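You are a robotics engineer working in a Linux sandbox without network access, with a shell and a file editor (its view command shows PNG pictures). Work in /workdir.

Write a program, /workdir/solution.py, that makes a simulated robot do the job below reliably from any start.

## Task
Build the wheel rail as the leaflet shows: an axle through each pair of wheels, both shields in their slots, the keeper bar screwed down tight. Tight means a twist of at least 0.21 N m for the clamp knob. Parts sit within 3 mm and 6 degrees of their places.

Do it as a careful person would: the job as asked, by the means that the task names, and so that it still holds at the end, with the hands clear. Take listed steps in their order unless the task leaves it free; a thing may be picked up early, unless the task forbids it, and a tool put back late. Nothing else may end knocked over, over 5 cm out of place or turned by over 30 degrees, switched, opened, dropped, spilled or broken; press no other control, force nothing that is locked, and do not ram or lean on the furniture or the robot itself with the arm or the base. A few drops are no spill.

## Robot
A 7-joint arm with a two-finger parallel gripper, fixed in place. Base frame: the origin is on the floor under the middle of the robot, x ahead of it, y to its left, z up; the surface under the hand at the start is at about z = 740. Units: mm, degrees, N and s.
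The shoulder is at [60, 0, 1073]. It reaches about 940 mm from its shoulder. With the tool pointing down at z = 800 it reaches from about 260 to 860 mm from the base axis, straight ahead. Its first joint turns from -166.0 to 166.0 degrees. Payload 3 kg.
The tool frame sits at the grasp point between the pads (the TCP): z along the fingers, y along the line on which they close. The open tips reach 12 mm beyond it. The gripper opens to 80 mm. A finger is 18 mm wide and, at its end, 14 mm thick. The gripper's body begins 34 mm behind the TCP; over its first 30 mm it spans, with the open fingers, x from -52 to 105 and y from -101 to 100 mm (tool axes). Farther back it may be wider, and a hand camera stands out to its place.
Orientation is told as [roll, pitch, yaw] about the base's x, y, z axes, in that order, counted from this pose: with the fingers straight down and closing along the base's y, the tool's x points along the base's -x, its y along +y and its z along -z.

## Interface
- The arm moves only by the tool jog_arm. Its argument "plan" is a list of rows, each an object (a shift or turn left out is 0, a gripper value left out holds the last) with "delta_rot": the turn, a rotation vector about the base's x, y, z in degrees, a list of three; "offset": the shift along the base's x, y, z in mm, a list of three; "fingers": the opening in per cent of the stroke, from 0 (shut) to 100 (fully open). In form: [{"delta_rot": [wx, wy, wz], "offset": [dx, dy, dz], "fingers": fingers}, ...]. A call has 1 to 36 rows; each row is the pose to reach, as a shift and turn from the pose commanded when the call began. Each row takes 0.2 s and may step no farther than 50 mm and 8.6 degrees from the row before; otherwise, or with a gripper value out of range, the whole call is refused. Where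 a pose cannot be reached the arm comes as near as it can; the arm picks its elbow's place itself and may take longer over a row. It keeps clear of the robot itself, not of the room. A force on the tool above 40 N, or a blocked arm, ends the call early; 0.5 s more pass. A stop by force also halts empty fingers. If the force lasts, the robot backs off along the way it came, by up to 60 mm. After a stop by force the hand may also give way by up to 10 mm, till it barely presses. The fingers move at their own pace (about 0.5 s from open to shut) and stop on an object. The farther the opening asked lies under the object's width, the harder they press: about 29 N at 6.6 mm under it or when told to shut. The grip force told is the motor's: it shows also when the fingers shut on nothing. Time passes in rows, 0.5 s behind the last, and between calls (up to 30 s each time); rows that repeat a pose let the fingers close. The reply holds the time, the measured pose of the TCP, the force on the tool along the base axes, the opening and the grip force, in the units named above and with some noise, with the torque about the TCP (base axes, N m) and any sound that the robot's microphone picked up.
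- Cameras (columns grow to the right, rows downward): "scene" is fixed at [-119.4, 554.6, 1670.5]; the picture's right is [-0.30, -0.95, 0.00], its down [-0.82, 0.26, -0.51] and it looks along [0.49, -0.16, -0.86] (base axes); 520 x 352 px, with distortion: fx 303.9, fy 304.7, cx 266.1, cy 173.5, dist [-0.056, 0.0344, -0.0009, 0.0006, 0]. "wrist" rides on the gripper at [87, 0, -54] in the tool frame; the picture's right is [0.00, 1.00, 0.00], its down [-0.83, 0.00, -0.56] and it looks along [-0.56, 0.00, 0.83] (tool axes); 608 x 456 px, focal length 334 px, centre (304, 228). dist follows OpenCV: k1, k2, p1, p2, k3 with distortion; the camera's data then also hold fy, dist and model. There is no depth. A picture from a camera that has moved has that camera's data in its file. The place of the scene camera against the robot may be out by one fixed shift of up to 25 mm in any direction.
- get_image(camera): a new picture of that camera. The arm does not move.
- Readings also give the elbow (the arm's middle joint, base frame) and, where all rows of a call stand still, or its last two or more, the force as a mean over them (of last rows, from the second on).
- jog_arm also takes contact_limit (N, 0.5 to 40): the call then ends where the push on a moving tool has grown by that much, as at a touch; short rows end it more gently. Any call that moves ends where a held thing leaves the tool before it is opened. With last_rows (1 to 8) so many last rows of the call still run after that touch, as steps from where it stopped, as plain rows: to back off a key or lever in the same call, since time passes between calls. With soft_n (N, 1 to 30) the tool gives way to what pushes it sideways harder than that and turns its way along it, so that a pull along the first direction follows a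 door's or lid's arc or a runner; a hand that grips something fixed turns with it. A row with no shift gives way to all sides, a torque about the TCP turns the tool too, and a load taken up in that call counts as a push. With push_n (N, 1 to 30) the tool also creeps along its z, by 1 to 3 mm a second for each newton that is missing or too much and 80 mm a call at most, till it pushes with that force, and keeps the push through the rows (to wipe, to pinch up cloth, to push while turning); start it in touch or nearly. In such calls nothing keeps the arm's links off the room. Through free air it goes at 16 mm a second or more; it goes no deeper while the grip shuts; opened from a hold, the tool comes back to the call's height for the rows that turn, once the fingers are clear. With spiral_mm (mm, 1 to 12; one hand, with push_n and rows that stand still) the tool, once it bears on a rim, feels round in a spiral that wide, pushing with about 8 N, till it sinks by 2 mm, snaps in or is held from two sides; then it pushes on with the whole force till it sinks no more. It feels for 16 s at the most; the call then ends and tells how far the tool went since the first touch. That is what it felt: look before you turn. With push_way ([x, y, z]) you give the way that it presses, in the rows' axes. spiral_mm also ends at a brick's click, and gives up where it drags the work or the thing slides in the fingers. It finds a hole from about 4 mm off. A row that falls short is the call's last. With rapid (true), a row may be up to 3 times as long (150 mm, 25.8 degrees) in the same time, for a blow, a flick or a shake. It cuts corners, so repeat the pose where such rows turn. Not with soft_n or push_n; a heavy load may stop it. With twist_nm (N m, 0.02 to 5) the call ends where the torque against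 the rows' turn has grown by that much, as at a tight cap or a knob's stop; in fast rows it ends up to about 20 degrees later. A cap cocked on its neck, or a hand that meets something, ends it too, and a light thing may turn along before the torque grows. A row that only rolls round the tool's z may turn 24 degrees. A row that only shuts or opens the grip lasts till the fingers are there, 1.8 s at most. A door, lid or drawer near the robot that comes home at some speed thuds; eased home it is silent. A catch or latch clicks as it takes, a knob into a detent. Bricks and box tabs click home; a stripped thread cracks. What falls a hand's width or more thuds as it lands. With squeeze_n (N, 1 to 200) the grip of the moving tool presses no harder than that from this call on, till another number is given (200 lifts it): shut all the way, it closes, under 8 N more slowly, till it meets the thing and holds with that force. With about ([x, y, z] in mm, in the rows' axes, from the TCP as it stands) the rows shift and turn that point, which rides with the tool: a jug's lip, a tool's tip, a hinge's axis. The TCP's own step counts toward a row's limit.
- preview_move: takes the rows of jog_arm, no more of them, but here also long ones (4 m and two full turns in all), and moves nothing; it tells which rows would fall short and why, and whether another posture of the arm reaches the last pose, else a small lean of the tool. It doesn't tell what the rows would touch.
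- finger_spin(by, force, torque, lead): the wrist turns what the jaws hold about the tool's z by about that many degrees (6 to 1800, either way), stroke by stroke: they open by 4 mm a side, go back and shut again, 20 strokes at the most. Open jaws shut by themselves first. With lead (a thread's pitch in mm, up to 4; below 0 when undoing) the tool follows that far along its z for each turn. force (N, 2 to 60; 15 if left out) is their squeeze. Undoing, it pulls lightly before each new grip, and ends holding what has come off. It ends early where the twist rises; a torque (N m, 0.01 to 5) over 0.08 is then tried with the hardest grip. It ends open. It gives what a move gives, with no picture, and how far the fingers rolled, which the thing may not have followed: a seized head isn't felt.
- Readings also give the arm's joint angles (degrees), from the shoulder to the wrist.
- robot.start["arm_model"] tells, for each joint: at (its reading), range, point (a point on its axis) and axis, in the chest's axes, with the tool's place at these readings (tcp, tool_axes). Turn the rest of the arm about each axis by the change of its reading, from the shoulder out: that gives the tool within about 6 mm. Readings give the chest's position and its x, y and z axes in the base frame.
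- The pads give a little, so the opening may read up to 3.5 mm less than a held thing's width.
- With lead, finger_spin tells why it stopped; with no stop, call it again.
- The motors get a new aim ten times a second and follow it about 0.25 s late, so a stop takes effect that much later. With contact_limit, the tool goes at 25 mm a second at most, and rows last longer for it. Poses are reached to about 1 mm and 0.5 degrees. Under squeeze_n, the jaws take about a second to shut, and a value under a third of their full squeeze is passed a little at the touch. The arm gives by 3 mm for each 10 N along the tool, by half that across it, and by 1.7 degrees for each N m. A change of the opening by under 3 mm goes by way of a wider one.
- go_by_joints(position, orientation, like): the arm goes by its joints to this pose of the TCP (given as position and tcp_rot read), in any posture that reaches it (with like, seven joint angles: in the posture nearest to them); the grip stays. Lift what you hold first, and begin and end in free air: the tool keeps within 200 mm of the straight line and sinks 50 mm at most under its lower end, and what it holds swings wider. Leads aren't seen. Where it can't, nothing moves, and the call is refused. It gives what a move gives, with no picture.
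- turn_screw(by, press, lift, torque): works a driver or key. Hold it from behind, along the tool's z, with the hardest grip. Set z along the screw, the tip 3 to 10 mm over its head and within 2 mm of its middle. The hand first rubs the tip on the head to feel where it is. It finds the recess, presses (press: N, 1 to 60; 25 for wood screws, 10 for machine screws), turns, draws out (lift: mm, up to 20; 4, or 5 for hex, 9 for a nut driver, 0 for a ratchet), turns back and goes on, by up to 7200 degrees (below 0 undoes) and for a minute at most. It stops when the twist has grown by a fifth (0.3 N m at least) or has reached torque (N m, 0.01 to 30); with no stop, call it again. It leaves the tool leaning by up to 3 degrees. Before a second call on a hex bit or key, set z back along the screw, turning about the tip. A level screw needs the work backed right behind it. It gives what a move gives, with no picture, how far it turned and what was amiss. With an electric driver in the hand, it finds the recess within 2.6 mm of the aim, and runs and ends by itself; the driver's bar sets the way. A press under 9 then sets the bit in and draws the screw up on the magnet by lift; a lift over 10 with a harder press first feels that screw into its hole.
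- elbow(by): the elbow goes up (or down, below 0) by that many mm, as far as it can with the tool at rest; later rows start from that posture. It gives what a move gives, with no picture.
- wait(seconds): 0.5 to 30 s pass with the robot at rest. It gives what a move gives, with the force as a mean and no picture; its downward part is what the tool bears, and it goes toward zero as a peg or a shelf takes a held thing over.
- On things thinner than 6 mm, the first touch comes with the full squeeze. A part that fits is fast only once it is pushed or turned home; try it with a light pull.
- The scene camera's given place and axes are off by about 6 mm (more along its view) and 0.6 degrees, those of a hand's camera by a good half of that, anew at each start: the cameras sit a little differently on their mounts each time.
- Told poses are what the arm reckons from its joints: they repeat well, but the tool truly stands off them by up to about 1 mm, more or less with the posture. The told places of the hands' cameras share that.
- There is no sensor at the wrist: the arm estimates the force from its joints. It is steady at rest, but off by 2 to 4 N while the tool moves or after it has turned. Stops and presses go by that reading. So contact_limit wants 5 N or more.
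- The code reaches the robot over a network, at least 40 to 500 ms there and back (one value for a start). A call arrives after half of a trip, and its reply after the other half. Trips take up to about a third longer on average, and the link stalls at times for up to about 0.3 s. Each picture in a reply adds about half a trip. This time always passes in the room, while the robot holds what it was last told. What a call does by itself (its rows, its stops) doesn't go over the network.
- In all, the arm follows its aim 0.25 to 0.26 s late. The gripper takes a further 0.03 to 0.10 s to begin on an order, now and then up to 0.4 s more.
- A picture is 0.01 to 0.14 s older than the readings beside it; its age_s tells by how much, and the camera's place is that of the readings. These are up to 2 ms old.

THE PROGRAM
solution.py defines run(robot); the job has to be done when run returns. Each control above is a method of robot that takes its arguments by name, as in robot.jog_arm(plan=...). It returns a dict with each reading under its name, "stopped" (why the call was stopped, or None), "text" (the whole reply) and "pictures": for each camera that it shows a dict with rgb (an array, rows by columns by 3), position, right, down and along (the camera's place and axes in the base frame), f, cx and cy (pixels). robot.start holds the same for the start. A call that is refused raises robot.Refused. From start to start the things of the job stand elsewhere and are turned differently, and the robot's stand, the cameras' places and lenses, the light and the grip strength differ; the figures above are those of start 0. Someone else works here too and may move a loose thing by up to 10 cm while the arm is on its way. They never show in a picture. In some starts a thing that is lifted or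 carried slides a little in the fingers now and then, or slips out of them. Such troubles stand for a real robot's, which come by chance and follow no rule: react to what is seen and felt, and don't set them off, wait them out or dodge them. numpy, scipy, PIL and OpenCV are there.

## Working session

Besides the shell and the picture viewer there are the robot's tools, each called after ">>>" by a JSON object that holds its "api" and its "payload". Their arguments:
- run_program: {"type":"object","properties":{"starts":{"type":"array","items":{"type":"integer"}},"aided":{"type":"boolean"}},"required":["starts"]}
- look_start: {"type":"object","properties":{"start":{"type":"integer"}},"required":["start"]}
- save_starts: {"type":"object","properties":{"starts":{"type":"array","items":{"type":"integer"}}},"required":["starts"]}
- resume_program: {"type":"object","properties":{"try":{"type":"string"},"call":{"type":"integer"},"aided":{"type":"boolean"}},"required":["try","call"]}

Start 0 reads:
clock: 0.0
position: [252.2, 316.8, 1007.3]
tcp_rot: [0.0, 0.0, 0.0]
ft_force: [0.0, 0.0, 0.0]
torque: [0.0, 0.0, 0.0]
opening: 80.0
grip_force: 0.1
joint angles: [58.0, -26.5, 0.8, 155.6, 0.5, 50.9, 58.3]
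elbow: [23.0, -55.9, 1393.0]
chest position: [0.0, -0.1, 1073.1]
chest axes: [[1.0, 0.0004, 0.0], [-0.0004, 1.0, 0.0], [0.0, 0.0, 1.0]]
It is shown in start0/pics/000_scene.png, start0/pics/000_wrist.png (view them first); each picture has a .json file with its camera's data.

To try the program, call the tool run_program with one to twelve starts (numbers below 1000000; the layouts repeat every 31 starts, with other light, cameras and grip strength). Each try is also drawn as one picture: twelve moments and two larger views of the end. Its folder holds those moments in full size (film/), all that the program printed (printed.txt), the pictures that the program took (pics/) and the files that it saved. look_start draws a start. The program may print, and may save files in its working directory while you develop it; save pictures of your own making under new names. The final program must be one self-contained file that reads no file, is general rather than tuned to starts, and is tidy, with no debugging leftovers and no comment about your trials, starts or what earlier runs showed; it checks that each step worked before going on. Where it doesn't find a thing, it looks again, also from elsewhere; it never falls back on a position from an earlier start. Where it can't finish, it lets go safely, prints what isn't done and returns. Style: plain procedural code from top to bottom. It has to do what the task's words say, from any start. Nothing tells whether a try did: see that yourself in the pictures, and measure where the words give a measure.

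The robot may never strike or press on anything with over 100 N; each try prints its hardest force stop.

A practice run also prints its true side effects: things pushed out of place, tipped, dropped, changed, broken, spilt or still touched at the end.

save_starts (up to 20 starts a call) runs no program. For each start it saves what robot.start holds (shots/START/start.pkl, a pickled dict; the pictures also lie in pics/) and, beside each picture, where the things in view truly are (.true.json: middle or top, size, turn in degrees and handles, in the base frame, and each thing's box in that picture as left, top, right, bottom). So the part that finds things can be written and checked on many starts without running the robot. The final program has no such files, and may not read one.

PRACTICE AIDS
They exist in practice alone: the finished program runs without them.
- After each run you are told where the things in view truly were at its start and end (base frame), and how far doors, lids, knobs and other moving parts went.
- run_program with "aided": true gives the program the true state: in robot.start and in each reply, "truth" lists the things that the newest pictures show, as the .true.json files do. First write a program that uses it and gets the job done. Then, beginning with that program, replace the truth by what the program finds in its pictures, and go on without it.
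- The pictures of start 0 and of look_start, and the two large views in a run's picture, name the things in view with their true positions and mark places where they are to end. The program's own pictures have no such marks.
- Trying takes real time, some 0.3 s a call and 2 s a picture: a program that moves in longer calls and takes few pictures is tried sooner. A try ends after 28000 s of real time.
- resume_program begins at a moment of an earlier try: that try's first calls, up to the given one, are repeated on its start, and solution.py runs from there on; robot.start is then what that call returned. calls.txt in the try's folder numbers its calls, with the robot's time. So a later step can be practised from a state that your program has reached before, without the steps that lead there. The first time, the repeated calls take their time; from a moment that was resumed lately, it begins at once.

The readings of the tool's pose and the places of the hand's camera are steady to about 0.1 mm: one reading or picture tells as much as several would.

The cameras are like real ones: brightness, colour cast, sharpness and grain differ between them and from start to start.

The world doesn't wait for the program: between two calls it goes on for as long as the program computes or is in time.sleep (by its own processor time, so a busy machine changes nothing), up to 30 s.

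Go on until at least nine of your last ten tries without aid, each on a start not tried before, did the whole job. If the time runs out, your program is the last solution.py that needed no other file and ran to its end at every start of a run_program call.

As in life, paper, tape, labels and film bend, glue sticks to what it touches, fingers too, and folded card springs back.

```bash
cd /workdir; ls -laR . | head -50; cat start0/pics/*.json; nproc; free -g; python3 -c "import cv2, scipy, numpy; print(cv2.__version__, scipy.__version__, numpy.__version__)"
```

```text
.:
total 16
drwxr-xr-x  4 agent agent 4096 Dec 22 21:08 .
drwxr-xr-x 22 root  root  4096 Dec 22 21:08 ..
drwxr-xr-x  2 agent agent 4096 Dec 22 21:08 pics
drwxr-xr-x  3 agent agent 4096 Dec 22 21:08 start0

./pics:
total 8
drwxr-xr-x 2 agent agent 4096 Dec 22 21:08 .
drwxr-xr-x 4 agent agent 4096 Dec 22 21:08 ..

./start0:
total 12
drwxr-xr-x 3 agent agent 4096 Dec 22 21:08 .
drwxr-xr-x 4 agent agent 4096 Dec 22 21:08 ..
drwxr-xr-x 2 agent agent 4096 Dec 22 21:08 pics

./start0/pics:
total 672
drwxr-xr-x 2 agent agent   4096 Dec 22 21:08 .
drwxr-xr-x 3 agent agent   4096 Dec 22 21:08 ..
-rw-r--r-- 1 agent agent    274 Jan  1  1970 000_scene.json
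-rw-r--r-- 1 agent agent 303417 Jan  1  1970 000_scene.png
-rw-r--r-- 1 agent agent    194 Jan  1  1970 000_wrist.json
-rw-r--r-- 1 agent agent 361238 Jan  1  1970 000_wrist.png
{"position": [-119.4, 554.6, 1670.5], "right": [-0.3041, -0.9526, 0.0], "down": [-0.8169, 0.2608, -0.5144], "along": [0.49, -0.1564, -0.8576], "f": 303.9, "cx": 266.1, "cy": 173.5, "fy": 304.7, "dist": [-0.056, 0.0344, -0.0009, 0.0006, 0], "model": "radial", "age_s": 0.103}{"position": [166.1, 316.8, 1060.8], "right": [-0.0015, 1.0, -0.0006], "down": [0.8264, 0.0016, 0.5629], "along": [0.5629, 0.0004, -0.8264], "f": 333.8, "cx": 304.0, "cy": 228.0, "age_s": 0.049}2
               total        used        free      shared  buff/cache   available
Mem:               3           0           3           0           0           3
Swap:              0           0           0
4.12.0 1.16.1 2.3.5
```

View /workdir/start0/pics/000_scene.png

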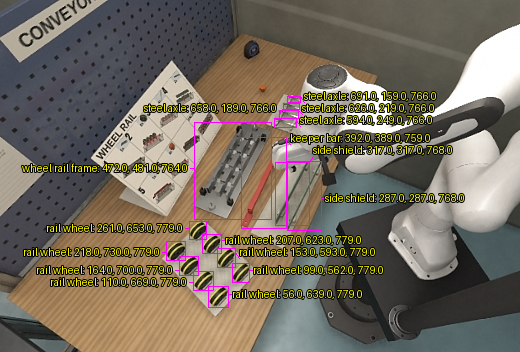

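View /workdir/start0/pics/000_wrist.png

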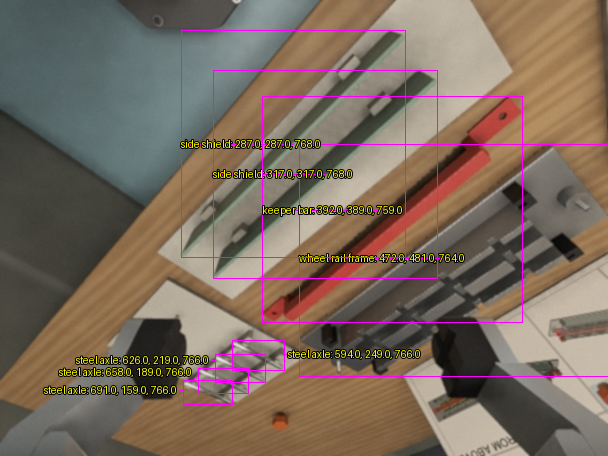

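>>> {"api": "save_starts", "payload": {"starts": [0,1,2,3,4,5,6,7,8,9,10,11,12,13,14,15,16,17,18,19]}}

```text
shots/0: start.pkl, pics/000_scene.true.json, pics/000_wrist.true.json
shots/1: start.pkl, pics/000_scene.true.json, pics/000_wrist.true.json
shots/2: start.pkl, pics/000_scene.true.json, pics/000_wrist.true.json
shots/3: start.pkl, pics/000_scene.true.json, pics/000_wrist.true.json
shots/4: start.pkl, pics/000_scene.true.json, pics/000_wrist.true.json
shots/5: start.pkl, pics/000_scene.true.json, pics/000_wrist.true.json
shots/6: start.pkl, pics/000_scene.true.json, pics/000_wrist.true.json
shots/7: start.pkl, pics/000_scene.true.json, pics/000_wrist.true.json
shots/8: start.pkl, pics/000_scene.true.json, pics/000_wrist.true.json
shots/9: start.pkl, pics/000_scene.true.json, pics/000_wrist.true.json
shots/10: start.pkl, pics/000_scene.true.json, pics/000_wrist.true.json
shots/11: start.pkl, pics/000_scene.true.json, pics/000_wrist.true.json
shots/12: start.pkl, pics/000_scene.true.json, pics/000_wrist.true.json
shots/13: start.pkl, pics/000_scene.true.json, pics/000_wrist.true.json
shots/14: start.pkl, pics/000_scene.true.json, pics/000_wrist.true.json
shots/15: start.pkl, pics/000_scene.true.json, pics/000_wrist.true.json
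shots/16: start.pkl, pics/000_scene.true.json, pics/000_wrist.true.json
shots/17: start.pkl, pics/000_scene.true.json, pics/000_wrist.true.json
shots/18: start.pkl, pics/000_scene.true.json, pics/000_wrist.true.json
shots/19: start.pkl, pics/000_scene.true.json, pics/000_wrist.true.json
```

>>> {"api": "look_start", "payload": {"start": 1}}

```text
clock: 0.0
position: [481.8, 116.7, 1004.3]
tcp_rot: [0.0, 0.0, 0.0]
ft_force: [0.0, 0.0, 0.0]
torque: [0.0, 0.0, 0.0]
opening: 79.9
grip_force: 0.0
joint angles: [15.3, -13.8, 0.1, 144.5, 0.1, 49.2, 15.4]
elbow: [65.0, 0.9, 1399.9]
chest position: [0.2, -0.1, 1072.9]
chest axes: [[1.0, 0.0004, 0.0], [-0.0004, 1.0, 0.0], [0.0, 0.0, 1.0]]
pictures: runs/002_start1/pics/000_scene.png, runs/002_start1/pics/000_wrist.png
```

```bash
cd /workdir; ls -R shots/0 runs; cat shots/0/pics/000_scene.true.json; echo; cat shots/0/pics/000_wrist.true.json; python3 -c "
import pickle
d=pickle.load(open('shots/0/start.pkl','rb'))
for k,v in d.items():
    if k!='pictures': print(k,v)
for k,v in d['pictures'].items(): print(k,{a:(b if a!='rgb' else b.shape) for a,b in v.items()})
"
```

```text
runs:
002_start1

runs/002_start1:
pics

runs/002_start1/pics:
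000_scene.json
000_scene.png
000_wrist.json
000_wrist.png

shots/0:
pics
start.pkl

shots/0/pics:
000_scene.json
000_scene.png
000_scene.true.json
000_wrist.json
000_wrist.png
000_wrist.true.json
{"time_s": 0.0, "things": [{"name": "wheel rail frame", "centre": [472.0, 481.0, 764.0], "size": [390.0, 124.0, 49.0], "yaw": -40.0, "tilt": 0, "foot_top_z": [740.0, 789.0], "box": [194, 122, 271, 219]}, {"name": "rail wheel", "centre": [56.0, 639.0, 779.0], "size": [56.0, 56.0, 20.0], "yaw": -61.0, "tilt": 90, "foot_top_z": [749.0, 809.0], "box": [208, 286, 228, 307]}, {"name": "rail wheel", "centre": [99.0, 562.0, 779.0], "size": [56.0, 56.0, 20.0], "yaw": -61.0, "tilt": 90, "foot_top_z": [749.0, 809.0], "box": [232, 263, 249, 282]}, {"name": "rail wheel", "centre": [110.0, 669.0, 779.0], "size": [56.0, 56.0, 20.0], "yaw": -61.0, "tilt": 90, "foot_top_z": [749.0, 809.0], "box": [193, 271, 213, 290]}, {"name": "rail wheel", "centre": [153.0, 593.0, 779.0], "size": [56.0, 56.0, 20.0], "yaw": -61.0, "tilt": 90, "foot_top_z": [749.0, 809.0], "box": [217, 248, 235, 267]}, {"name": "rail wheel", "centre": [164.0, 700.0, 779.0], "size": [56.0, 56.0, 20.0], "yaw": -61.0, "tilt": 90, "foot_top_z": [749.0, 809.0], "box": [179, 256, 198, 275]}, {"name": "rail wheel", "centre": [207.0, 623.0, 779.0], "size": [56.0, 56.0, 20.0], "yaw": -61.0, "tilt": 90, "foot_top_z": [749.0, 809.0], "box": [202, 234, 221, 253]}, {"name": "rail wheel", "centre": [218.0, 730.0, 779.0], "size": [56.0, 56.0, 20.0], "yaw": -61.0, "tilt": 90, "foot_top_z": [749.0, 809.0], "box": [166, 241, 185, 260]}, {"name": "rail wheel", "centre": [261.0, 653.0, 779.0], "size": [56.0, 56.0, 20.0], "yaw": -61.0, "tilt": 90, "foot_top_z": [749.0, 809.0], "box": [189, 221, 206, 239]}, {"name": "steel axle", "centre": [594.0, 249.0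, 766.0], "size": [8.0, 8.0, 92.0], "yaw": -43.0, "tilt": 90, "foot_top_z": [762.0, 770.0], "box": [274, 118, 296, 127]}, {"name": "steel axle", "centre": [626.0, 219.0, 766.0], "size": [8.0, 8.0, 92.0], "yaw": -43.0, "tilt": 90, "foot_top_z": [762.0, 770.0], "box": [279, 110, 298, 118]}, {"name": "steel axle", "centre": [658.0, 189.0, 766.0], "size": [8.0, 8.0, 92.0], "yaw": -43.0, "tilt": 90, "foot_top_z": [762.0, 770.0], "box": [283, 103, 299, 109]}, {"name": "steel axle", "centre": [691.0, 159.0, 766.0], "size": [8.0, 8.0, 92.0], "yaw": -43.0, "tilt": 90, "foot_top_z": [762.0, 770.0], "box": [287, 96, 300, 102]}, {"name": "side shield", "centre": [287.0, 287.0, 768.0], "size": [284.0, 4.0, 46.0], "yaw": -45.0, "tilt": 0, "foot_top_z": [745.0, 791.0], "box": [287, 161, 321, 230]}, {"name": "side shield", "centre": [317.0, 317.0, 768.0], "size": [284.0, 4.0, 46.0], "yaw": -45.0, "tilt": 0, "foot_top_z": [745.0, 791.0], "box": [275, 162, 309, 225]}, {"name": "keeper bar", "centre": [392.0, 389.0, 759.0], "size": [384.0, 22.0, 38.0], "yaw": 140.0, "tilt": 0, "foot_top_z": [740.0, 778.0], "box": [241, 137, 286, 228]}]}
{"time_s": 0.0, "things": [{"name": "wheel rail frame", "centre": [472.0, 481.0, 764.0], "size": [390.0, 124.0, 49.0], "yaw": -40.0, "tilt": 0, "foot_top_z": [740.0, 789.0], "box": [299, 144, 608, 376]}, {"name": "rail wheel", "centre": [56.0, 639.0, 779.0], "size": [56.0, 56.0, 20.0], "yaw": -61.0, "tilt": 90, "foot_top_z": [749.0, 809.0]}, {"name": "rail wheel", "centre": [99.0, 562.0, 779.0], "size": [56.0, 56.0, 20.0], "yaw": -61.0, "tilt": 90, "foot_top_z": [749.0, 809.0]}, {"name": "rail wheel", "centre": [110.0, 669.0, 779.0], "size": [56.0, 56.0, 20.0], "yaw": -61.0, "tilt": 90, "foot_top_z": [749.0, 809.0]}, {"name": "rail wheel", "centre": [153.0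, 593.0, 779.0], "size": [56.0, 56.0, 20.0], "yaw": -61.0, "tilt": 90, "foot_top_z": [749.0, 809.0]}, {"name": "rail wheel", "centre": [164.0, 700.0, 779.0], "size": [56.0, 56.0, 20.0], "yaw": -61.0, "tilt": 90, "foot_top_z": [749.0, 809.0]}, {"name": "rail wheel", "centre": [207.0, 623.0, 779.0], "size": [56.0, 56.0, 20.0], "yaw": -61.0, "tilt": 90, "foot_top_z": [749.0, 809.0]}, {"name": "rail wheel", "centre": [218.0, 730.0, 779.0], "size": [56.0, 56.0, 20.0], "yaw": -61.0, "tilt": 90, "foot_top_z": [749.0, 809.0]}, {"name": "rail wheel", "centre": [261.0, 653.0, 779.0], "size": [56.0, 56.0, 20.0], "yaw": -61.0, "tilt": 90, "foot_top_z": [749.0, 809.0]}, {"name": "steel axle", "centre": [594.0, 249.0, 766.0], "size": [8.0, 8.0, 92.0], "yaw": -43.0, "tilt": 90, "foot_top_z": [762.0, 770.0], "box": [232, 340, 284, 370]}, {"name": "steel axle", "centre": [626.0, 219.0, 766.0], "size": [8.0, 8.0, 92.0], "yaw": -43.0, "tilt": 90, "foot_top_z": [762.0, 770.0], "box": [215, 354, 265, 382]}, {"name": "steel axle", "centre": [658.0, 189.0, 766.0], "size": [8.0, 8.0, 92.0], "yaw": -43.0, "tilt": 90, "foot_top_z": [762.0, 770.0], "box": [198, 368, 248, 393]}, {"name": "steel axle", "centre": [691.0, 159.0, 766.0], "size": [8.0, 8.0, 92.0], "yaw": -43.0, "tilt": 90, "foot_top_z": [762.0, 770.0], "box": [183, 380, 232, 404]}, {"name": "side shield", "centre": [287.0, 287.0, 768.0], "size": [284.0, 4.0, 46.0], "yaw": -45.0, "tilt": 0, "foot_top_z": [745.0, 791.0], "box": [181, 30, 405, 257]}, {"name": "side shield", "centre": [317.0, 317.0, 768.0], "size": [284.0, 4.0, 46.0], "yaw": -45.0, "tilt": 0, "foot_top_z": [745.0, 791.0], "box": [213, 70, 437, 278]}, {"name": "keeper bar", "centre": [392.0, 389.0, 759.0], "size": [384.0, 22.0, 38.0], "yaw": 140.0, "tilt": 0, "foot_top_z": [740.0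, 778.0], "box": [262, 96, 522, 322]}]}stopped None
text clock: 0.0
position: [252.2, 316.8, 1007.3]
tcp_rot: [0.0, 0.0, 0.0]
ft_force: [0.0, 0.0, 0.0]
torque: [0.0, 0.0, 0.0]
opening: 80.0
grip_force: 0.1
joint angles: [58.0, -26.5, 0.8, 155.6, 0.5, 50.9, 58.3]
elbow: [23.0, -55.9, 1393.0]
chest position: [0.0, -0.1, 1073.1]
chest axes: [[1.0, 0.0004, 0.0], [-0.0004, 1.0, 0.0], [0.0, 0.0, 1.0]]
clock 0.0
position [252.2, 316.8, 1007.3]
tcp_rot [0.0, 0.0, 0.0]
ft_force [0.0, 0.0, 0.0]
torque [0.0, 0.0, 0.0]
opening 80.0
grip_force 0.1
joint angles [58.0, -26.5, 0.8, 155.6, 0.5, 50.9, 58.3]
elbow [23.0, -55.9, 1393.0]
chest position [0.0, -0.1, 1073.1]
chest axes [[1.0, 0.0004, 0.0], [-0.0004, 1.0, 0.0], [0.0, 0.0, 1.0]]
arm_model {'at': [57.97, -26.5, 0.78, 155.62, 0.48, 50.9, 58.35], 'range': [[-164.0, 164.0], [-99.0, 99.0], [-164.0, 164.0], [6.0, 174.0], [-164.0, 164.0], [-33.0, 179.0], [-209.0, 119.0]], 'point': [[60.0, 0.0, 0.0], [60.0, 0.0, 0.0], [-14.8, -119.5, 282.8], [23.4, -56.3, 319.6], [206.3, 242.0, 141.3], [206.3, 242.0, 141.3], [252.4, 316.9, 34.3]], 'axis': [[0.0, 0.0, 1.0], [-0.8478, 0.5304, 0.0], [-0.2366, -0.3782, 0.895], [-0.8542, 0.5199, -0.0061], [0.4066, 0.6607, -0.631], [-0.8514, 0.5245, 0.0004], [-0.0006, -0.0002, -1.0]], 'slides': [False, False, False, False, False, False, False], 'tcp': [252.3, 316.9, -65.7], 'tool_axes': [[-1.0, -0.0003, 0.0006], [-0.0003, 1.0, -0.0002], [-0.0006, -0.0002, -1.0]]}
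scene {'position': array([-119.4,  554.6, 1670.5]), 'right': array([-0.3041, -0.9526,  0.    ]), 'down': array([-0.8169,  0.2608, -0.5144]), 'along': array([ 0.49  , -0.1564, -0.8576]), 'f': 303.9, 'cx': 266.1, 'cy': 173.5, 'fy': 304.7, 'dist': array([-0.056 ,  0.0344, -0.0009,  0.0006,  0.    ]), 'model': 'radial', 'age_s': 0.103, 'rgb': (352, 520, 3)}
wrist {'position': array([ 166.1,  316.8, 1060.8]), 'right': array([-1.5e-03,  1.0e+00, -6.0e-04]), 'down': array([0.8264, 0.0016, 0.5629]), 'along': array([ 5.629e-01,  4.000e-04, -8.264e-01]), 'f': 333.8, 'cx': 304.0, 'cy': 228.0, 'age_s': 0.049, 'rgb': (456, 608, 3)}
```

View /workdir/runs/002_start1/pics/000_scene.png

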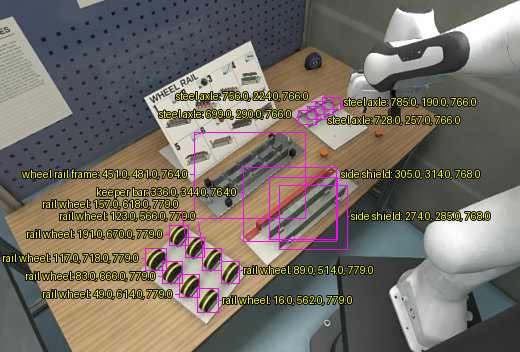

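View /workdir/runs/002_start1/pics/000_wrist.png

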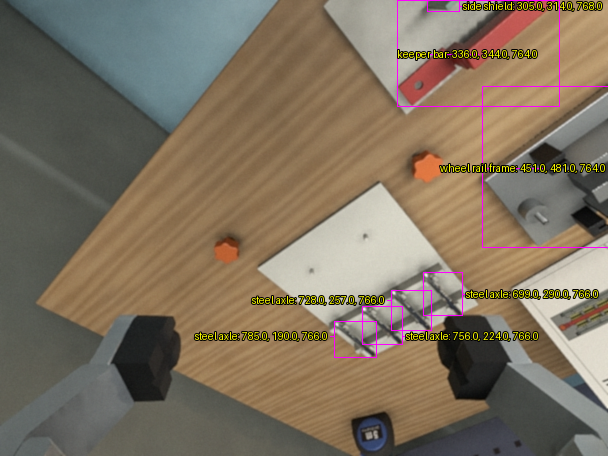

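>>> {"api": "save_starts", "payload": {"starts": [20,21,22,23,24,25,26,27,28,29,30]}}

```text
shots/20: start.pkl, pics/000_scene.true.json, pics/000_wrist.true.json
shots/21: start.pkl, pics/000_scene.true.json, pics/000_wrist.true.json
shots/22: start.pkl, pics/000_scene.true.json, pics/000_wrist.true.json
shots/23: start.pkl, pics/000_scene.true.json, pics/000_wrist.true.json
shots/24: start.pkl, pics/000_scene.true.json, pics/000_wrist.true.json
shots/25: start.pkl, pics/000_scene.true.json, pics/000_wrist.true.json
shots/26: start.pkl, pics/000_scene.true.json, pics/000_wrist.true.json
shots/27: start.pkl, pics/000_scene.true.json, pics/000_wrist.true.json
shots/28: start.pkl, pics/000_scene.true.json, pics/000_wrist.true.json
shots/29: start.pkl, pics/000_scene.true.json, pics/000_wrist.true.json
shots/30: start.pkl, pics/000_scene.true.json, pics/000_wrist.true.json
```

```bash
cd /workdir; mkdir -p dev view; cat > dev/mont.py <<'E'
import pickle,cv2,numpy as np,json
for g in range(0,31,6):
    ims=[]
    for s in range(g,g+6):
        if s>30: ims.append(np.zeros_like(ims[0]));continue
        d=pickle.load(open(f'shots/{s}/start.pkl','rb'))
        im=cv2.resize(d['pictures']['scene']['rgb'][:,:,::-1],(780,528),interpolation=cv2.INTER_CUBIC)
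        cv2.putText(im,str(s),(10,30),0,1,(0,255,255),2)
        ims.append(im)
    cv2.imwrite(f'view/sc{g}.jpg',np.vstack([np.hstack(ims[i:i+2]) for i in (0,2,4)]))
for s in range(31):
    d=pickle.load(open(f'shots/{s}/start.pkl','rb'))
    t=json.load(open(f'shots/{s}/pics/000_scene.true.json'))['things']
    print(s,d['position'],d['tcp_rot'],d['pictures']['scene']['position'],d['pictures']['scene']['rgb'].shape,d['pictures']['wrist']['f'],d['pictures']['wrist']['rgb'].shape)
    seen={}
    for x in t: seen.setdefault(x['name'],[]).append(x)
    print('    ',' | '.join(f"{k[-6:]}x{len(v)} {[int(a) for a in v[0]['centre']]} {[int(a) for a in v[0]['size']]} {int(v[0]['yaw'])}" for k,v in seen.items()))
E
python3 dev/mont.py
```

```text
0 [252.2, 316.8, 1007.3] [0.0, 0.0, 0.0] [-119.4  554.6 1670.5] (352, 520, 3) 333.8 (456, 608, 3)
      framex1 [472, 481, 764] [390, 124, 49] -40 |  wheelx8 [56, 639, 779] [56, 56, 20] -61 | l axlex4 [594, 249, 766] [8, 8, 92] -43 | shieldx2 [287, 287, 768] [284, 4, 46] -45 | er barx1 [392, 389, 759] [384, 22, 38] 140
1 [481.8, 116.7, 1004.3] [0.0, 0.0, 0.0] [-247.4  412.7 1644.3] (352, 520, 3) 333.8 (456, 608, 3)
      framex1 [451, 481, 764] [390, 124, 49] -44 |  wheelx8 [16, 562, 779] [56, 56, 20] -33 | l axlex4 [699, 290, 766] [8, 8, 92] -49 | shieldx2 [274, 285, 768] [284, 4, 46] -46 | er barx1 [336, 344, 764] [384, 22, 38] -46
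2 [236.4, 373.1, 1015.4] [0.0, 0.0, 0.1] [ 515.8 -342.2 1538.6] (352, 520, 3) 333.8 (456, 608, 3)
      framex1 [524, 416, 764] [390, 124, 49] 140 |  wheelx8 [120, 554, 779] [56, 56, 20] -45 | l axlex4 [762, 260, 766] [8, 8, 92] -58 | shieldx2 [329, 270, 768] [284, 4, 46] -42 | er barx1 [386, 334, 764] [384, 22, 38] -42
3 [318.5, 366.0, 1086.4] [-0.1, 0.0, 0.0] [-436.4  459.3 1456.8] (352, 520, 3) 333.8 (456, 608, 3)
      framex1 [380, 471, 764] [390, 124, 49] 153 |  wheelx8 [33, 762, 779] [56, 56, 20] -75 | l axlex4 [547, 238, 766] [8, 8, 92] -45 | shieldx2 [217, 254, 768] [284, 4, 46] -46 | er barx1 [279, 314, 764] [384, 22, 38] -46
4 [65.6, 444.0, 1025.4] [-0.1, 0.0, 0.1] [ 467.  -216.4 1625.6] (352, 520, 3) 333.8 (456, 608, 3)
      framex1 [571, 461, 764] [390, 124, 49] -39 |  wheelx8 [184, 682, 779] [56, 56, 20] -49 | l axlex4 [688, 238, 766] [8, 8, 92] -45 | shieldx2 [341, 280, 768] [284, 4, 46] -43 | er barx1 [399, 343, 764] [384, 22, 38] -43
5 [89.8, 405.3, 1084.5] [0.0, 0.0, 0.0] [ -39.9  692.1 1637.4] (352, 520, 3) 333.8 (456, 608, 3)
      framex1 [551, 462, 764] [390, 124, 49] -50 |  wheelx8 [90, 555, 779] [56, 56, 20] -42 | l axlex4 [649, 203, 766] [8, 8, 92] -44 | shieldx2 [350, 286, 768] [284, 4, 46] -46 | er barx1 [412, 346, 764] [384, 22, 38] -46
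6 [383.3, 297.6, 1017.5] [0.0, 0.0, 0.0] [-235.7  650.6 1523.1] (352, 520, 3) 333.8 (456, 608, 3)
      framex1 [479, 464, 764] [390, 124, 49] -45 |  wheelx8 [84, 593, 779] [56, 56, 20] -24 | l axlex4 [629, 196, 766] [8, 8, 92] -40 | shieldx2 [285, 290, 768] [284, 4, 46] -49 | er barx1 [357, 369, 762] [384, 22, 38] -54
7 [438.6, 206.2, 1015.5] [-0.1, 0.1, 0.0] [-177.8  630.4 1681.7] (352, 520, 3) 333.8 (456, 608, 3)
      framex1 [396, 495, 764] [390, 124, 49] -45 |  wheelx8 [-13, 678, 779] [56, 56, 20] -45 | l axlex4 [694, 325, 766] [8, 8, 92] -71 | shieldx2 [217, 358, 768] [284, 4, 46] -52 | er barx1 [284, 411, 764] [384, 22, 38] -52
8 [356.4, 133.0, 1075.8] [0.0, 0.0, 0.1] [-412.3  607.3 1859.6] (352, 520, 3) 333.8 (456, 608, 3)
      framex1 [452, 504, 764] [390, 124, 49] 124 |  wheelx8 [61, 680, 779] [56, 56, 20] -56 | l axlex4 [618, 309, 766] [8, 8, 92] -45 | shieldx2 [294, 335, 768] [284, 4, 46] -46 | er barx1 [356, 394, 764] [384, 22, 38] -46
9 [481.7, -59.0, 1039.4] [0.0, 0.0, 0.0] [ 395.7  648.  1501.7] (352, 520, 3) 333.8 (456, 608, 3)
      framex1 [692, -15, 764] [390, 124, 49] -92 |  wheelx8 [522, 326, 779] [56, 56, 20] -84 | l axlex4 [725, -294, 766] [8, 8, 92] -93 | shieldx2 [480, -33, 768] [284, 4, 46] -93 | er barx1 [566, -38, 764] [384, 22, 38] -93
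10 [354.1, 155.8, 1043.3] [0.0, 0.0, 0.2] [-305.5  529.1 1573.5] (352, 520, 3) 333.8 (456, 608, 3)
      framex1 [451, 398, 764] [390, 124, 49] -48 |  wheelx8 [68, 545, 779] [56, 56, 20] -20 | l axlex4 [729, 203, 766] [8, 8, 92] -39 | shieldx2 [269, 213, 768] [284, 4, 46] -44 | er barx1 [329, 275, 764] [384, 22, 38] -44
11 [430.3, 224.3, 1052.8] [0.0, 0.0, 0.0] [-169.   484.8 1618.4] (352, 520, 3) 333.8 (456, 608, 3)
      framex1 [463, 520, 764] [390, 124, 49] -34 |  wheelx8 [76, 634, 779] [56, 56, 20] -40 | l axlex4 [605, 267, 766] [8, 8, 92] -54 | shieldx2 [291, 357, 768] [284, 4, 46] -46 | er barx1 [352, 417, 764] [384, 22, 38] -46
12 [142.6, 405.6, 1092.8] [-0.2, 0.0, 0.1] [ 637.9 -138.7 1697.1] (352, 520, 3) 333.8 (456, 608, 3)
      framex1 [544, 505, 764] [390, 124, 49] -49 |  wheelx8 [130, 591, 779] [56, 56, 20] -21 | l axlex4 [698, 257, 766] [8, 8, 92] -44 | shieldx2 [358, 287, 768] [284, 4, 46] -45 | er barx1 [443, 430, 759] [384, 22, 38] -47
13 [142.5, 355.5, 1011.2] [0.0, 0.1, 0.1] [ 495.3 -397.2 1421.2] (352, 520, 3) 333.8 (456, 608, 3)
      framex1 [590, 418, 764] [390, 124, 49] -49 |  wheelx8 [157, 607, 779] [56, 56, 20] -40 | l axlex4 [780, 252, 766] [8, 8, 92] -36 | shieldx2 [362, 307, 768] [284, 4, 46] -53 | er barx1 [431, 358, 764] [384, 22, 38] -53
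14 [376.9, 388.4, 1089.1] [0.0, 0.0, 0.0] [ 672.9 -242.9 1603.2] (352, 520, 3) 333.8 (456, 608, 3)
      framex1 [503, 434, 764] [390, 124, 49] 132 |  wheelx8 [119, 582, 779] [56, 56, 20] -52 | l axlex4 [706, 259, 766] [8, 8, 92] -47 | shieldx2 [370, 277, 768] [284, 4, 46] -47 | er barx1 [433, 336, 764] [384, 22, 38] -47
15 [398.4, 392.4, 1038.7] [-0.1, 0.0, 0.0] [-328.6  477.2 1356.9] (352, 520, 3) 333.8 (456, 608, 3)
      framex1 [525, 563, 764] [390, 124, 49] -34 |  wheelx8 [112, 698, 779] [56, 56, 20] -55 | l axlex4 [718, 314, 766] [8, 8, 92] -39 | shieldx2 [338, 361, 768] [284, 4, 46] -44 | er barx1 [398, 423, 764] [384, 22, 38] -44
16 [464.2, -140.7, 1054.7] [0.0, 0.0, 0.0] [ 206.5  917.4 1369.8] (352, 520, 3) 333.8 (456, 608, 3)
      framex1 [666, 187, 764] [390, 124, 49] -77 |  wheelx8 [436, 559, 779] [56, 56, 20] -91 | l axlex4 [559, -89, 766] [8, 8, 92] -85 | shieldx2 [422, 184, 768] [284, 4, 46] -93 | er barx1 [508, 179, 764] [384, 22, 38] -93
17 [330.0, 355.6, 1091.5] [0.1, 0.0, 0.0] [ 619.7 -237.3 1585.2] (352, 520, 3) 333.8 (456, 608, 3)
      framex1 [484, 479, 764] [390, 124, 49] -59 |  wheelx7 [100, 604, 779] [56, 56, 20] -28 | l axlex4 [790, 271, 766] [8, 8, 92] -79 | shieldx2 [324, 302, 768] [284, 4, 46] -47 | er barx1 [387, 360, 764] [384, 22, 38] -47 | p knobx1 [643, 36, 751] [29, 25, 23] 98
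18 [422.8, 229.5, 1003.1] [0.0, 0.0, 0.0] [-376.3  651.  1410.5] (352, 520, 3) 333.8 (456, 608, 3)
      framex1 [469, 531, 764] [390, 124, 49] -31 |  wheelx8 [28, 710, 779] [56, 56, 20] -67 | l axlex4 [618, 309, 766] [8, 8, 92] -45 | shieldx2 [307, 344, 768] [284, 4, 46] -41 | er barx1 [363, 409, 764] [384, 22, 38] -41
19 [369.5, 376.8, 1064.0] [0.0, 0.0, 0.1] [-229.7  603.2 1477.7] (352, 520, 3) 333.8 (456, 608, 3)
      framex1 [507, 417, 764] [390, 124, 49] -46 |  wheelx8 [197, 690, 779] [56, 56, 20] -39 | l axlex4 [690, 235, 766] [8, 8, 92] -48 | shieldx2 [325, 309, 768] [284, 4, 46] -49 | er barx1 [390, 366, 764] [384, 22, 38] -49
20 [472.3, 110.8, 1054.0] [0.0, 0.0, 0.0] [-583.7  800.1 1529.7] (352, 520, 3) 333.8 (456, 608, 3)
      framex1 [485, 493, 764] [390, 124, 49] -50 |  wheelx8 [156, 702, 779] [56, 56, 20] -38 | l axlex4 [708, 330, 766] [8, 8, 92] -51 | shieldx2 [290, 322, 768] [284, 4, 46] -45 | er barx1 [332, 413, 764] [384, 22, 38] 131
21 [116.1, 410.4, 1065.5] [0.0, 0.0, 0.0] [ 396.3 -175.1 1686.8] (352, 520, 3) 333.8 (456, 608, 3)
      framex1 [440, 518, 764] [390, 124, 49] -51 |  wheelx8 [27, 727, 779] [56, 56, 20] -65 | l axlex4 [578, 236, 766] [8, 8, 92] -49 | shieldx2 [243, 319, 768] [284, 4, 46] -48 | er barx1 [359, 421, 759] [384, 22, 38] -48
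22 [390.7, 48.0, 1078.4] [0.1, -0.1, -0.1] [-265.4  645.1 1463.5] (352, 520, 3) 333.8 (456, 608, 3)
      framex1 [485, 383, 764] [390, 124, 49] -34 |  wheelx8 [156, 596, 779] [56, 56, 20] -27 | l axlex4 [666, 179, 766] [8, 8, 92] -25 | shieldx2 [285, 219, 768] [284, 4, 46] -46 | er barx1 [347, 279, 764] [384, 22, 38] -46
23 [411.2, 257.4, 1023.1] [0.0, 0.0, 0.0] [-404.9  594.1 1387.4] (352, 520, 3) 333.8 (456, 608, 3)
      framex1 [452, 545, 764] [390, 124, 49] -43 |  wheelx8 [25, 719, 779] [56, 56, 20] -61 | l axlex4 [619, 334, 766] [8, 8, 92] -45 | shieldx2 [288, 395, 768] [284, 4, 46] -49 | er barx1 [133, 454, 759] [384, 22, 38] -46
24 [186.4, 379.8, 1065.8] [0.0, 0.0, 0.1] [ 528.7  -49.7 1614.9] (352, 520, 3) 333.8 (456, 608, 3)
      framex1 [391, 574, 764] [390, 124, 49] -51 |  wheelx8 [-3, 777, 779] [56, 56, 20] -70 | l axlex4 [492, 278, 766] [8, 8, 92] -30 | shieldx2 [208, 357, 768] [284, 4, 46] -43 | er barx1 [267, 420, 764] [384, 22, 38] -43
25 [448.7, 253.8, 1026.3] [0.0, 0.1, -0.1] [-301.6  638.7 1475.9] (352, 520, 3) 333.8 (456, 608, 3)
      framex1 [451, 517, 764] [390, 124, 49] 125 |  wheelx8 [58, 692, 779] [56, 56, 20] -43 | l axlex4 [635, 275, 766] [8, 8, 92] -18 | shieldx2 [287, 351, 768] [284, 4, 46] -41 | er barx1 [344, 416, 764] [384, 22, 38] -41
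26 [478.6, 83.4, 1042.3] [0.1, -0.1, 0.0] [-214.3  594.8 1591.4] (352, 520, 3) 333.8 (456, 608, 3)
      framex1 [459, 409, 764] [390, 124, 49] -46 |  wheelx8 [107, 712, 779] [56, 56, 20] -79 | l axlex4 [653, 203, 766] [8, 8, 92] -45 | shieldx2 [313, 265, 768] [284, 4, 46] -48 | er barx1 [377, 322, 764] [384, 22, 38] -48
27 [429.6, 225.8, 992.6] [0.0, 0.0, 0.1] [-546.   575.8 1855.2] (352, 520, 3) 333.8 (456, 608, 3)
      framex1 [431, 467, 764] [390, 124, 49] -47 |  wheelx8 [45, 667, 779] [56, 56, 20] -37 | l axlex4 [547, 238, 766] [8, 8, 92] -45 | shieldx2 [246, 290, 768] [284, 4, 46] -41 | er barx1 [185, 264, 759] [384, 22, 38] -44
28 [433.5, 109.7, 1026.8] [0.0, 0.0, 0.0] [-348.8  729.3 1391.6] (352, 520, 3) 333.8 (456, 608, 3)
      framex1 [353, 443, 764] [390, 124, 49] -53 |  wheelx8 [47, 648, 779] [56, 56, 20] -43 | l axlex4 [578, 222, 766] [8, 8, 92] -54 | shieldx2 [224, 268, 768] [284, 4, 46] -44 | er barx1 [284, 330, 764] [384, 22, 38] -44
29 [99.6, 480.1, 1062.5] [0.0, 0.0, -0.1] [ 670.9 -145.7 1645.1] (352, 520, 3) 333.8 (456, 608, 3)
      framex1 [536, 478, 764] [390, 124, 49] -47 |  wheelx8 [108, 650, 779] [56, 56, 20] -68 | l axlex4 [669, 240, 766] [8, 8, 92] -44 | shieldx2 [376, 296, 768] [284, 4, 46] -49 | er barx1 [441, 353, 764] [384, 22, 38] -49
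30 [46.0, 430.0, 1047.4] [-0.1, 0.0, 0.0] [ 408.8 -405.7 1430.1] (352, 520, 3) 333.8 (456, 608, 3)
      framex1 [464, 482, 764] [390, 124, 49] -57 |  wheelx8 [57, 643, 779] [56, 56, 20] -58 | l axlex4 [689, 286, 766] [8, 8, 92] -32 | shieldx2 [299, 310, 768] [284, 4, 46] -46 | er barx1 [360, 370, 764] [384, 22, 38] -46
```

View /workdir/view/sc0.jpg

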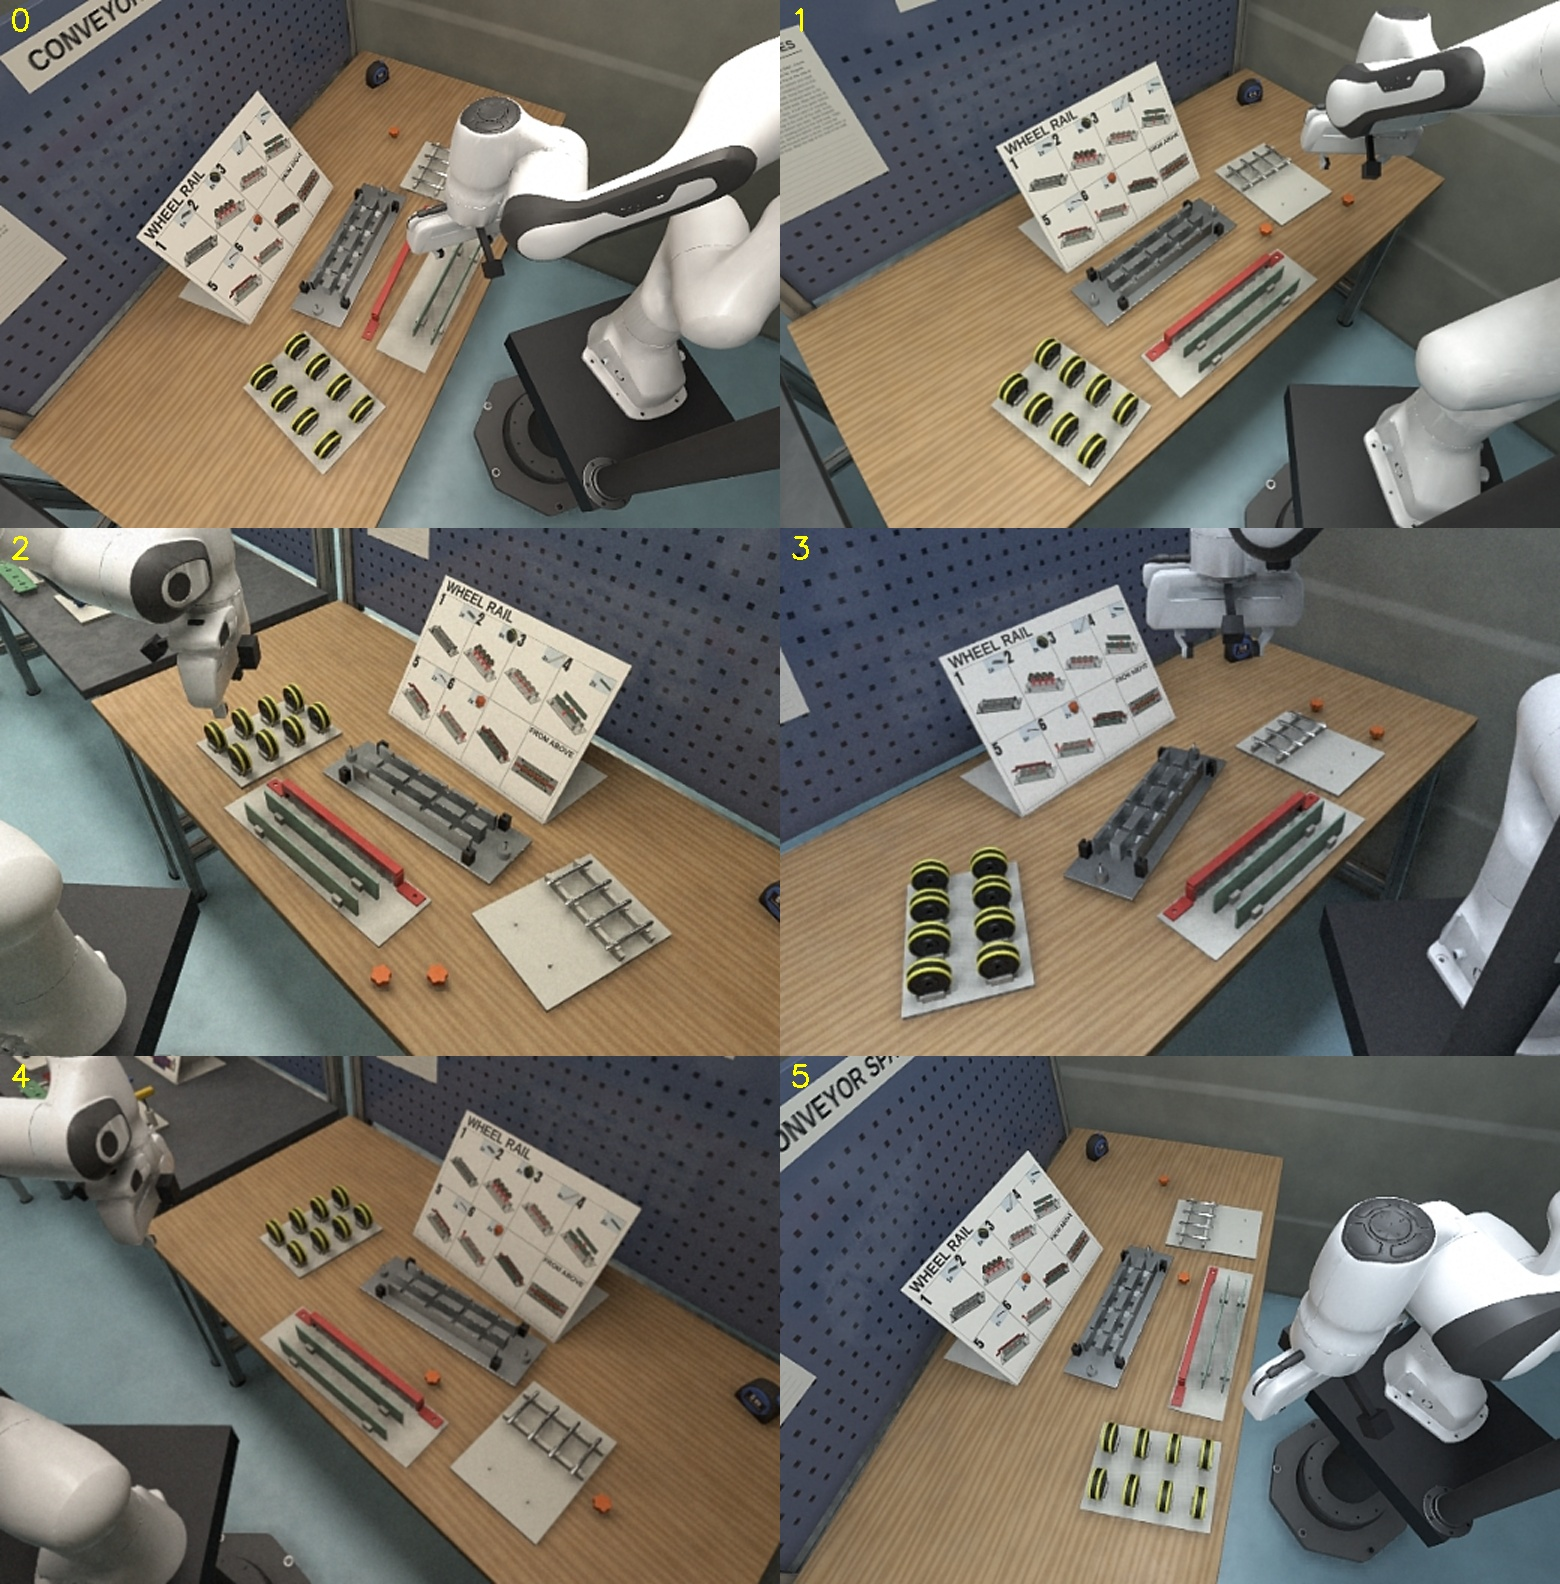

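```bash
cd /workdir; cat > dev/base.py <<'E'
import numpy as np, cv2, pickle
from scipy.spatial.transform import Rotation as Rot
R0 = np.diag([-1., 1., -1.])
CAM_T = np.array([87., 0, -54])
def rz(a): return Rot.from_euler('z', a, degrees=True).as_matrix()
def ry(a): return Rot.from_euler('y', a, degrees=True).as_matrix()
def rx(a): return Rot.from_euler('x', a, degrees=True).as_matrix()
def tool(yaw, pitch=0, roll=0): return rz(yaw) @ ry(pitch) @ rx(roll) @ R0
S = {}
LOG = []
def note(r):
    S['r'] = r
    S['p'] = np.array(r['position'], float)
    S['R'] = Rot.from_euler('xyz', r['tcp_rot'], degrees=True).as_matrix() @ R0
    return r
def begin(robot):
    S['robot'] = robot
    note(robot.start)
    S['cp'], S['cR'] = S['p'].copy(), S['R'].copy()
def move(p=None, R=None, fingers=None, step=45, turn=8, hold=0, **kw):
    p = S['cp'] if p is None else np.array(p, float)
    R = S['cR'] if R is None else R
    while True:
        d = p - S['cp']
        w = Rot.from_matrix(R @ S['cR'].T).as_rotvec(degrees=True)
        n = int(max(1, np.ceil(np.linalg.norm(d) / step), np.ceil(np.linalg.norm(w) / turn)))
        m = min(n, 36 - hold)
        rows = [{'offset': (d * i / n).tolist(), 'delta_rot': (w * i / n).tolist()} for i in list(range(1, m + 1)) + [m] * hold]
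        if fingers is not None:
            for r in rows: r['fingers'] = fingers / 0.8
        r = note(S['robot'].jog_arm(plan=rows, **kw))
        if r['stopped']:
            print('STOP', r['stopped'])
            S['cp'], S['cR'] = S['p'].copy(), S['R'].copy()
            return r
        S['cp'] = S['cp'] + d * m / n
        S['cR'] = Rot.from_rotvec(w * m / n, degrees=True).as_matrix() @ S['cR']
        if m == n: return r
def snap(name, cam='wrist'):
    r = note(S['robot'].get_image(camera=cam))
    pic = r['pictures'][cam]
    pickle.dump({'pic': pic, 'p': S['p'], 'R': S['R'], 'truth': r.get('truth'), 'opening': r['opening'], 'q': r['joint angles']}, open(name + '.pkl', 'wb'))
    return pic
def look(target, yaw, pitch, dist, name):
    R = tool(yaw, pitch)
    along = R @ np.array([-0.56, 0, 0.83])
    up = -(R @ np.array([-0.83, 0, -0.56]))
    v = along + 0.2 * up; v /= np.linalg.norm(v)
    p = np.array(target) - v * dist - R @ CAM_T
    r = move(p, R)
    print(name, np.round(p, 1), np.round(S['p'] - p, 1), r['joint angles'])
    return snap(name)
def things(name, r=None):
    t = (r or S['robot'].start)['truth']
    if isinstance(t, dict): t = t['things']
    return [x for x in t if x['name'] == name]
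E
cat dev/base.py > solution.py; cat >> solution.py <<'E'
def run(robot):
    begin(robot)
    print(robot.start['truth'])
    f = things('wheel rail frame')[0]
    c = np.array(f['centre'])
    n = np.array([.707, .707, 0]); u = np.array([.707, -.707, 0])
    L = c + n * 170 + [0, 0, 100]
    r = move(S['cp'] + [0, 0, 30])
    print(r['text'], r.keys(), r['pictures'].keys())
    look(L, 45, -20, 330, 'leaf0')
    print(S['r']['text'], S['r']['truth'])
    look(c, 45, 20, 330, 'frame0')
    print(S['r']['truth'])
    snap('sc', 'scene')
E
```

```text
(no output)
```

>>> {"api": "run_program", "payload": {"starts": [2], "aided": true}}

```text
start 2: the program crashed; ended at 3 s after 3 calls; force stops 0; side effects: none; picture: runs/004_start2/film.png
truly, at the start (base frame, mm): wheel rail frame middle [524.0, 416.0, 764.0], turned 140.0 degrees; rail wheel middle [120.0, 554.0, 779.0], turned -45.0 degrees; rail wheel middle [182.0, 492.0, 779.0], turned -45.0 degrees; rail wheel middle [164.0, 598.0, 779.0], turned -45.0 degrees; rail wheel middle [226.0, 536.0, 779.0], turned -45.0 degrees; rail wheel middle [207.0, 642.0, 779.0], turned -45.0 degrees; rail wheel middle [270.0, 580.0, 779.0], turned -45.0 degrees; rail wheel middle [251.0, 686.0, 779.0], turned -45.0 degrees; rail wheel middle [313.0, 624.0, 779.0], turned -45.0 degrees; steel axle middle [762.0, 260.0, 766.0], turned -58.0 degrees; steel axle middle [785.0, 223.0, 766.0], turned -58.0 degrees; steel axle middle [809.0, 186.0, 766.0], turned -58.0 degrees; steel axle middle [832.0, 148.0, 766.0], turned -58.0 degrees; side shield middle [329.0, 270.0, 768.0], turned -42.0 degrees; side shield middle [357.0, 301.0, 768.0], turned -42.0 degrees; keeper bar middle [386.0, 334.0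, 764.0], turned -42.0 degrees
truly, at the end (base frame, mm): wheel rail frame middle [524.0, 416.0, 764.0], turned 140.0 degrees; rail wheel middle [120.0, 554.0, 779.0], turned -45.0 degrees; rail wheel middle [182.0, 492.0, 779.0], turned -45.0 degrees; rail wheel middle [164.0, 598.0, 779.0], turned -45.0 degrees; rail wheel middle [226.0, 536.0, 779.0], turned -45.0 degrees; rail wheel middle [207.0, 642.0, 779.0], turned -45.0 degrees; rail wheel middle [270.0, 580.0, 779.0], turned -45.0 degrees; rail wheel middle [251.0, 686.0, 779.0], turned -45.0 degrees; rail wheel middle [313.0, 624.0, 779.0], turned -45.0 degrees; steel axle middle [762.0, 260.0, 766.0], turned -58.0 degrees; steel axle middle [785.0, 223.0, 766.0], turned -58.0 degrees; steel axle middle [809.0, 186.0, 766.0], turned -58.0 degrees; steel axle middle [832.0, 148.0, 766.0], turned -58.0 degrees; side shield middle [329.0, 270.0, 768.0], turned -42.0 degrees; side shield middle [357.0, 301.0, 768.0], turned -42.0 degrees; keeper bar middle [386.0, 334.0, 764.0], turned -42.0 degrees
ame': 'rail wheel', 'centre': [313.0, 624.0, 779.0], 'size': [56.0, 56.0, 20.0], 'yaw': -45.0, 'tilt': 90, 'foot_top_z': [749.0, 809.0]}, {'name': 'steel axle', 'centre': [762.0, 260.0, 766.0], 'size': [8.0, 8.0, 92.0], 'yaw': -58.0, 'tilt': 90, 'foot_top_z': [762.0, 770.0]}, {'name': 'steel axle', 'centre': [785.0, 223.0, 766.0], 'size': [8.0, 8.0, 92.0], 'yaw': -58.0, 'tilt': 90, 'foot_top_z': [762.0, 770.0]}, {'name': 'steel axle', 'centre': [809.0, 186.0, 766.0], 'size': [8.0, 8.0, 92.0], 'yaw': -58.0, 'tilt': 90, 'foot_top_z': [762.0, 770.0]}, {'name': 'steel axle', 'centre': [832.0, 148.0, 766.0], 'size': [8.0, 8.0, 92.0], 'yaw': -58.0, 'tilt': 90, 'foot_top_z': [762.0, 770.0]}, {'name': 'side shield', 'centre':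 [329.0, 270.0, 768.0], 'size': [284.0, 4.0, 46.0], 'yaw': -42.0, 'tilt': 0, 'foot_top_z': [745.0, 791.0]}, {'name': 'side shield', 'centre': [357.0, 301.0, 768.0], 'size': [284.0, 4.0, 46.0], 'yaw': -42.0, 'tilt': 0, 'foot_top_z': [745.0, 791.0]}, {'name': 'keeper bar', 'centre': [386.0, 334.0, 764.0], 'size': [384.0, 22.0, 38.0], 'yaw': -42.0, 'tilt': 0, 'foot_top_z': [745.0, 783.0]}]
clock: 0.8
position: [236.5, 372.8, 1045.5]
tcp_rot: [0.0, 0.0, 0.1]
ft_force: [-1.3, -0.2, 1.1]
torque: [-0.15, -0.09, -0.12]
opening: 79.9
grip_force: 0.1
joint angles: [63.5, -21.8, 1.1, 145.5, 0.5, 56.3, 64.2]
elbow: [39.9, -35.9, 1397.1]
joints allow a turn about the tool's z of: [60.0, -320.0]
chest position: [0.0, 0.1, 1073.0]
chest axes: [[1.0, 0.0, 0.0], [0.0, 1.0, 0.0], [0.0, 0.0, 1.0]] dict_keys(['stopped', 'text', 'clock', 'position', 'tcp_rot', 'ft_force', 'torque', 'opening', 'grip_force', 'joint angles', 'elbow', "joints allow a turn about the tool's z of", 'chest position', 'chest axes', 'truth', 'pictures']) dict_keys([])
leaf0 [ 556.8  448.8 1085.5] [ 0.4 -0.5  0.4] [50.7, 11.2, -9.3, 108.3, 4.7, 40.9, -6.1]
Traceback (most recent call last):
  File "solution.py", line 66, in run
    look(L, 45, -20, 330, 'leaf0')
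    ~~~~^^^^^^^^^^^^^^^^^^^^^^^^^^
  File "solution.py", line 52, in look
    return snap(name)
  File "solution.py", line 40, in snap
    r = note(S['robot'].get_image(camera=cam))
  File "solution.py", line 13, in note
    S['p'] = np.array(r['position'], float)
                      ~^^^^^^^^^^^^
KeyError: 'position'
```

```bash
cd /workdir; sed -i "s/r = note(S\['robot'\].get_image(camera=cam))/r = S['robot'].get_image(camera=cam)/; s/'opening': r\['opening'\], 'q': r\['joint angles'\]/'opening': S['r']['opening'], 'q': S['r']['joint angles']/" dev/base.py
cat dev/base.py > solution.py; cat >> solution.py <<'E'
def run(robot):
    begin(robot)
    f = things('wheel rail frame')[0]
    c = np.array(f['centre'])
    n = np.array([.707, .707, 0]); u = np.array([.707, -.707, 0])
    L = c + n * 170 + [0, 0, 100]
    r = move(S['cp'] + [0, 0, 30])
    look(L, 45, -20, 330, 'leaf0')
    look(c, 45, 20, 330, 'frame0')
    r = robot.get_image(camera='scene'); print(r.keys(), r['text'])
E
ls -R runs/004_start2; cat runs/004_start2/calls.txt
```

```text
runs/004_start2:
calls.txt
film
film.png
pics
printed.txt
solution.py

runs/004_start2/film:
00_0s.png
01_0s.png
02_0s.png
03_0s.png
04_0s.png
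05_0s.png
06_3s.png
07_3s.png
08_3s.png
09_3s.png
10_3s.png
11_3s.png

runs/004_start2/pics:
000_scene.json
000_scene.png
000_wrist.json
000_wrist.png
003_wrist.json
003_wrist.png
1 0.8 s jog_arm
2 2.9 s jog_arm
3 3.0 s get_image
```

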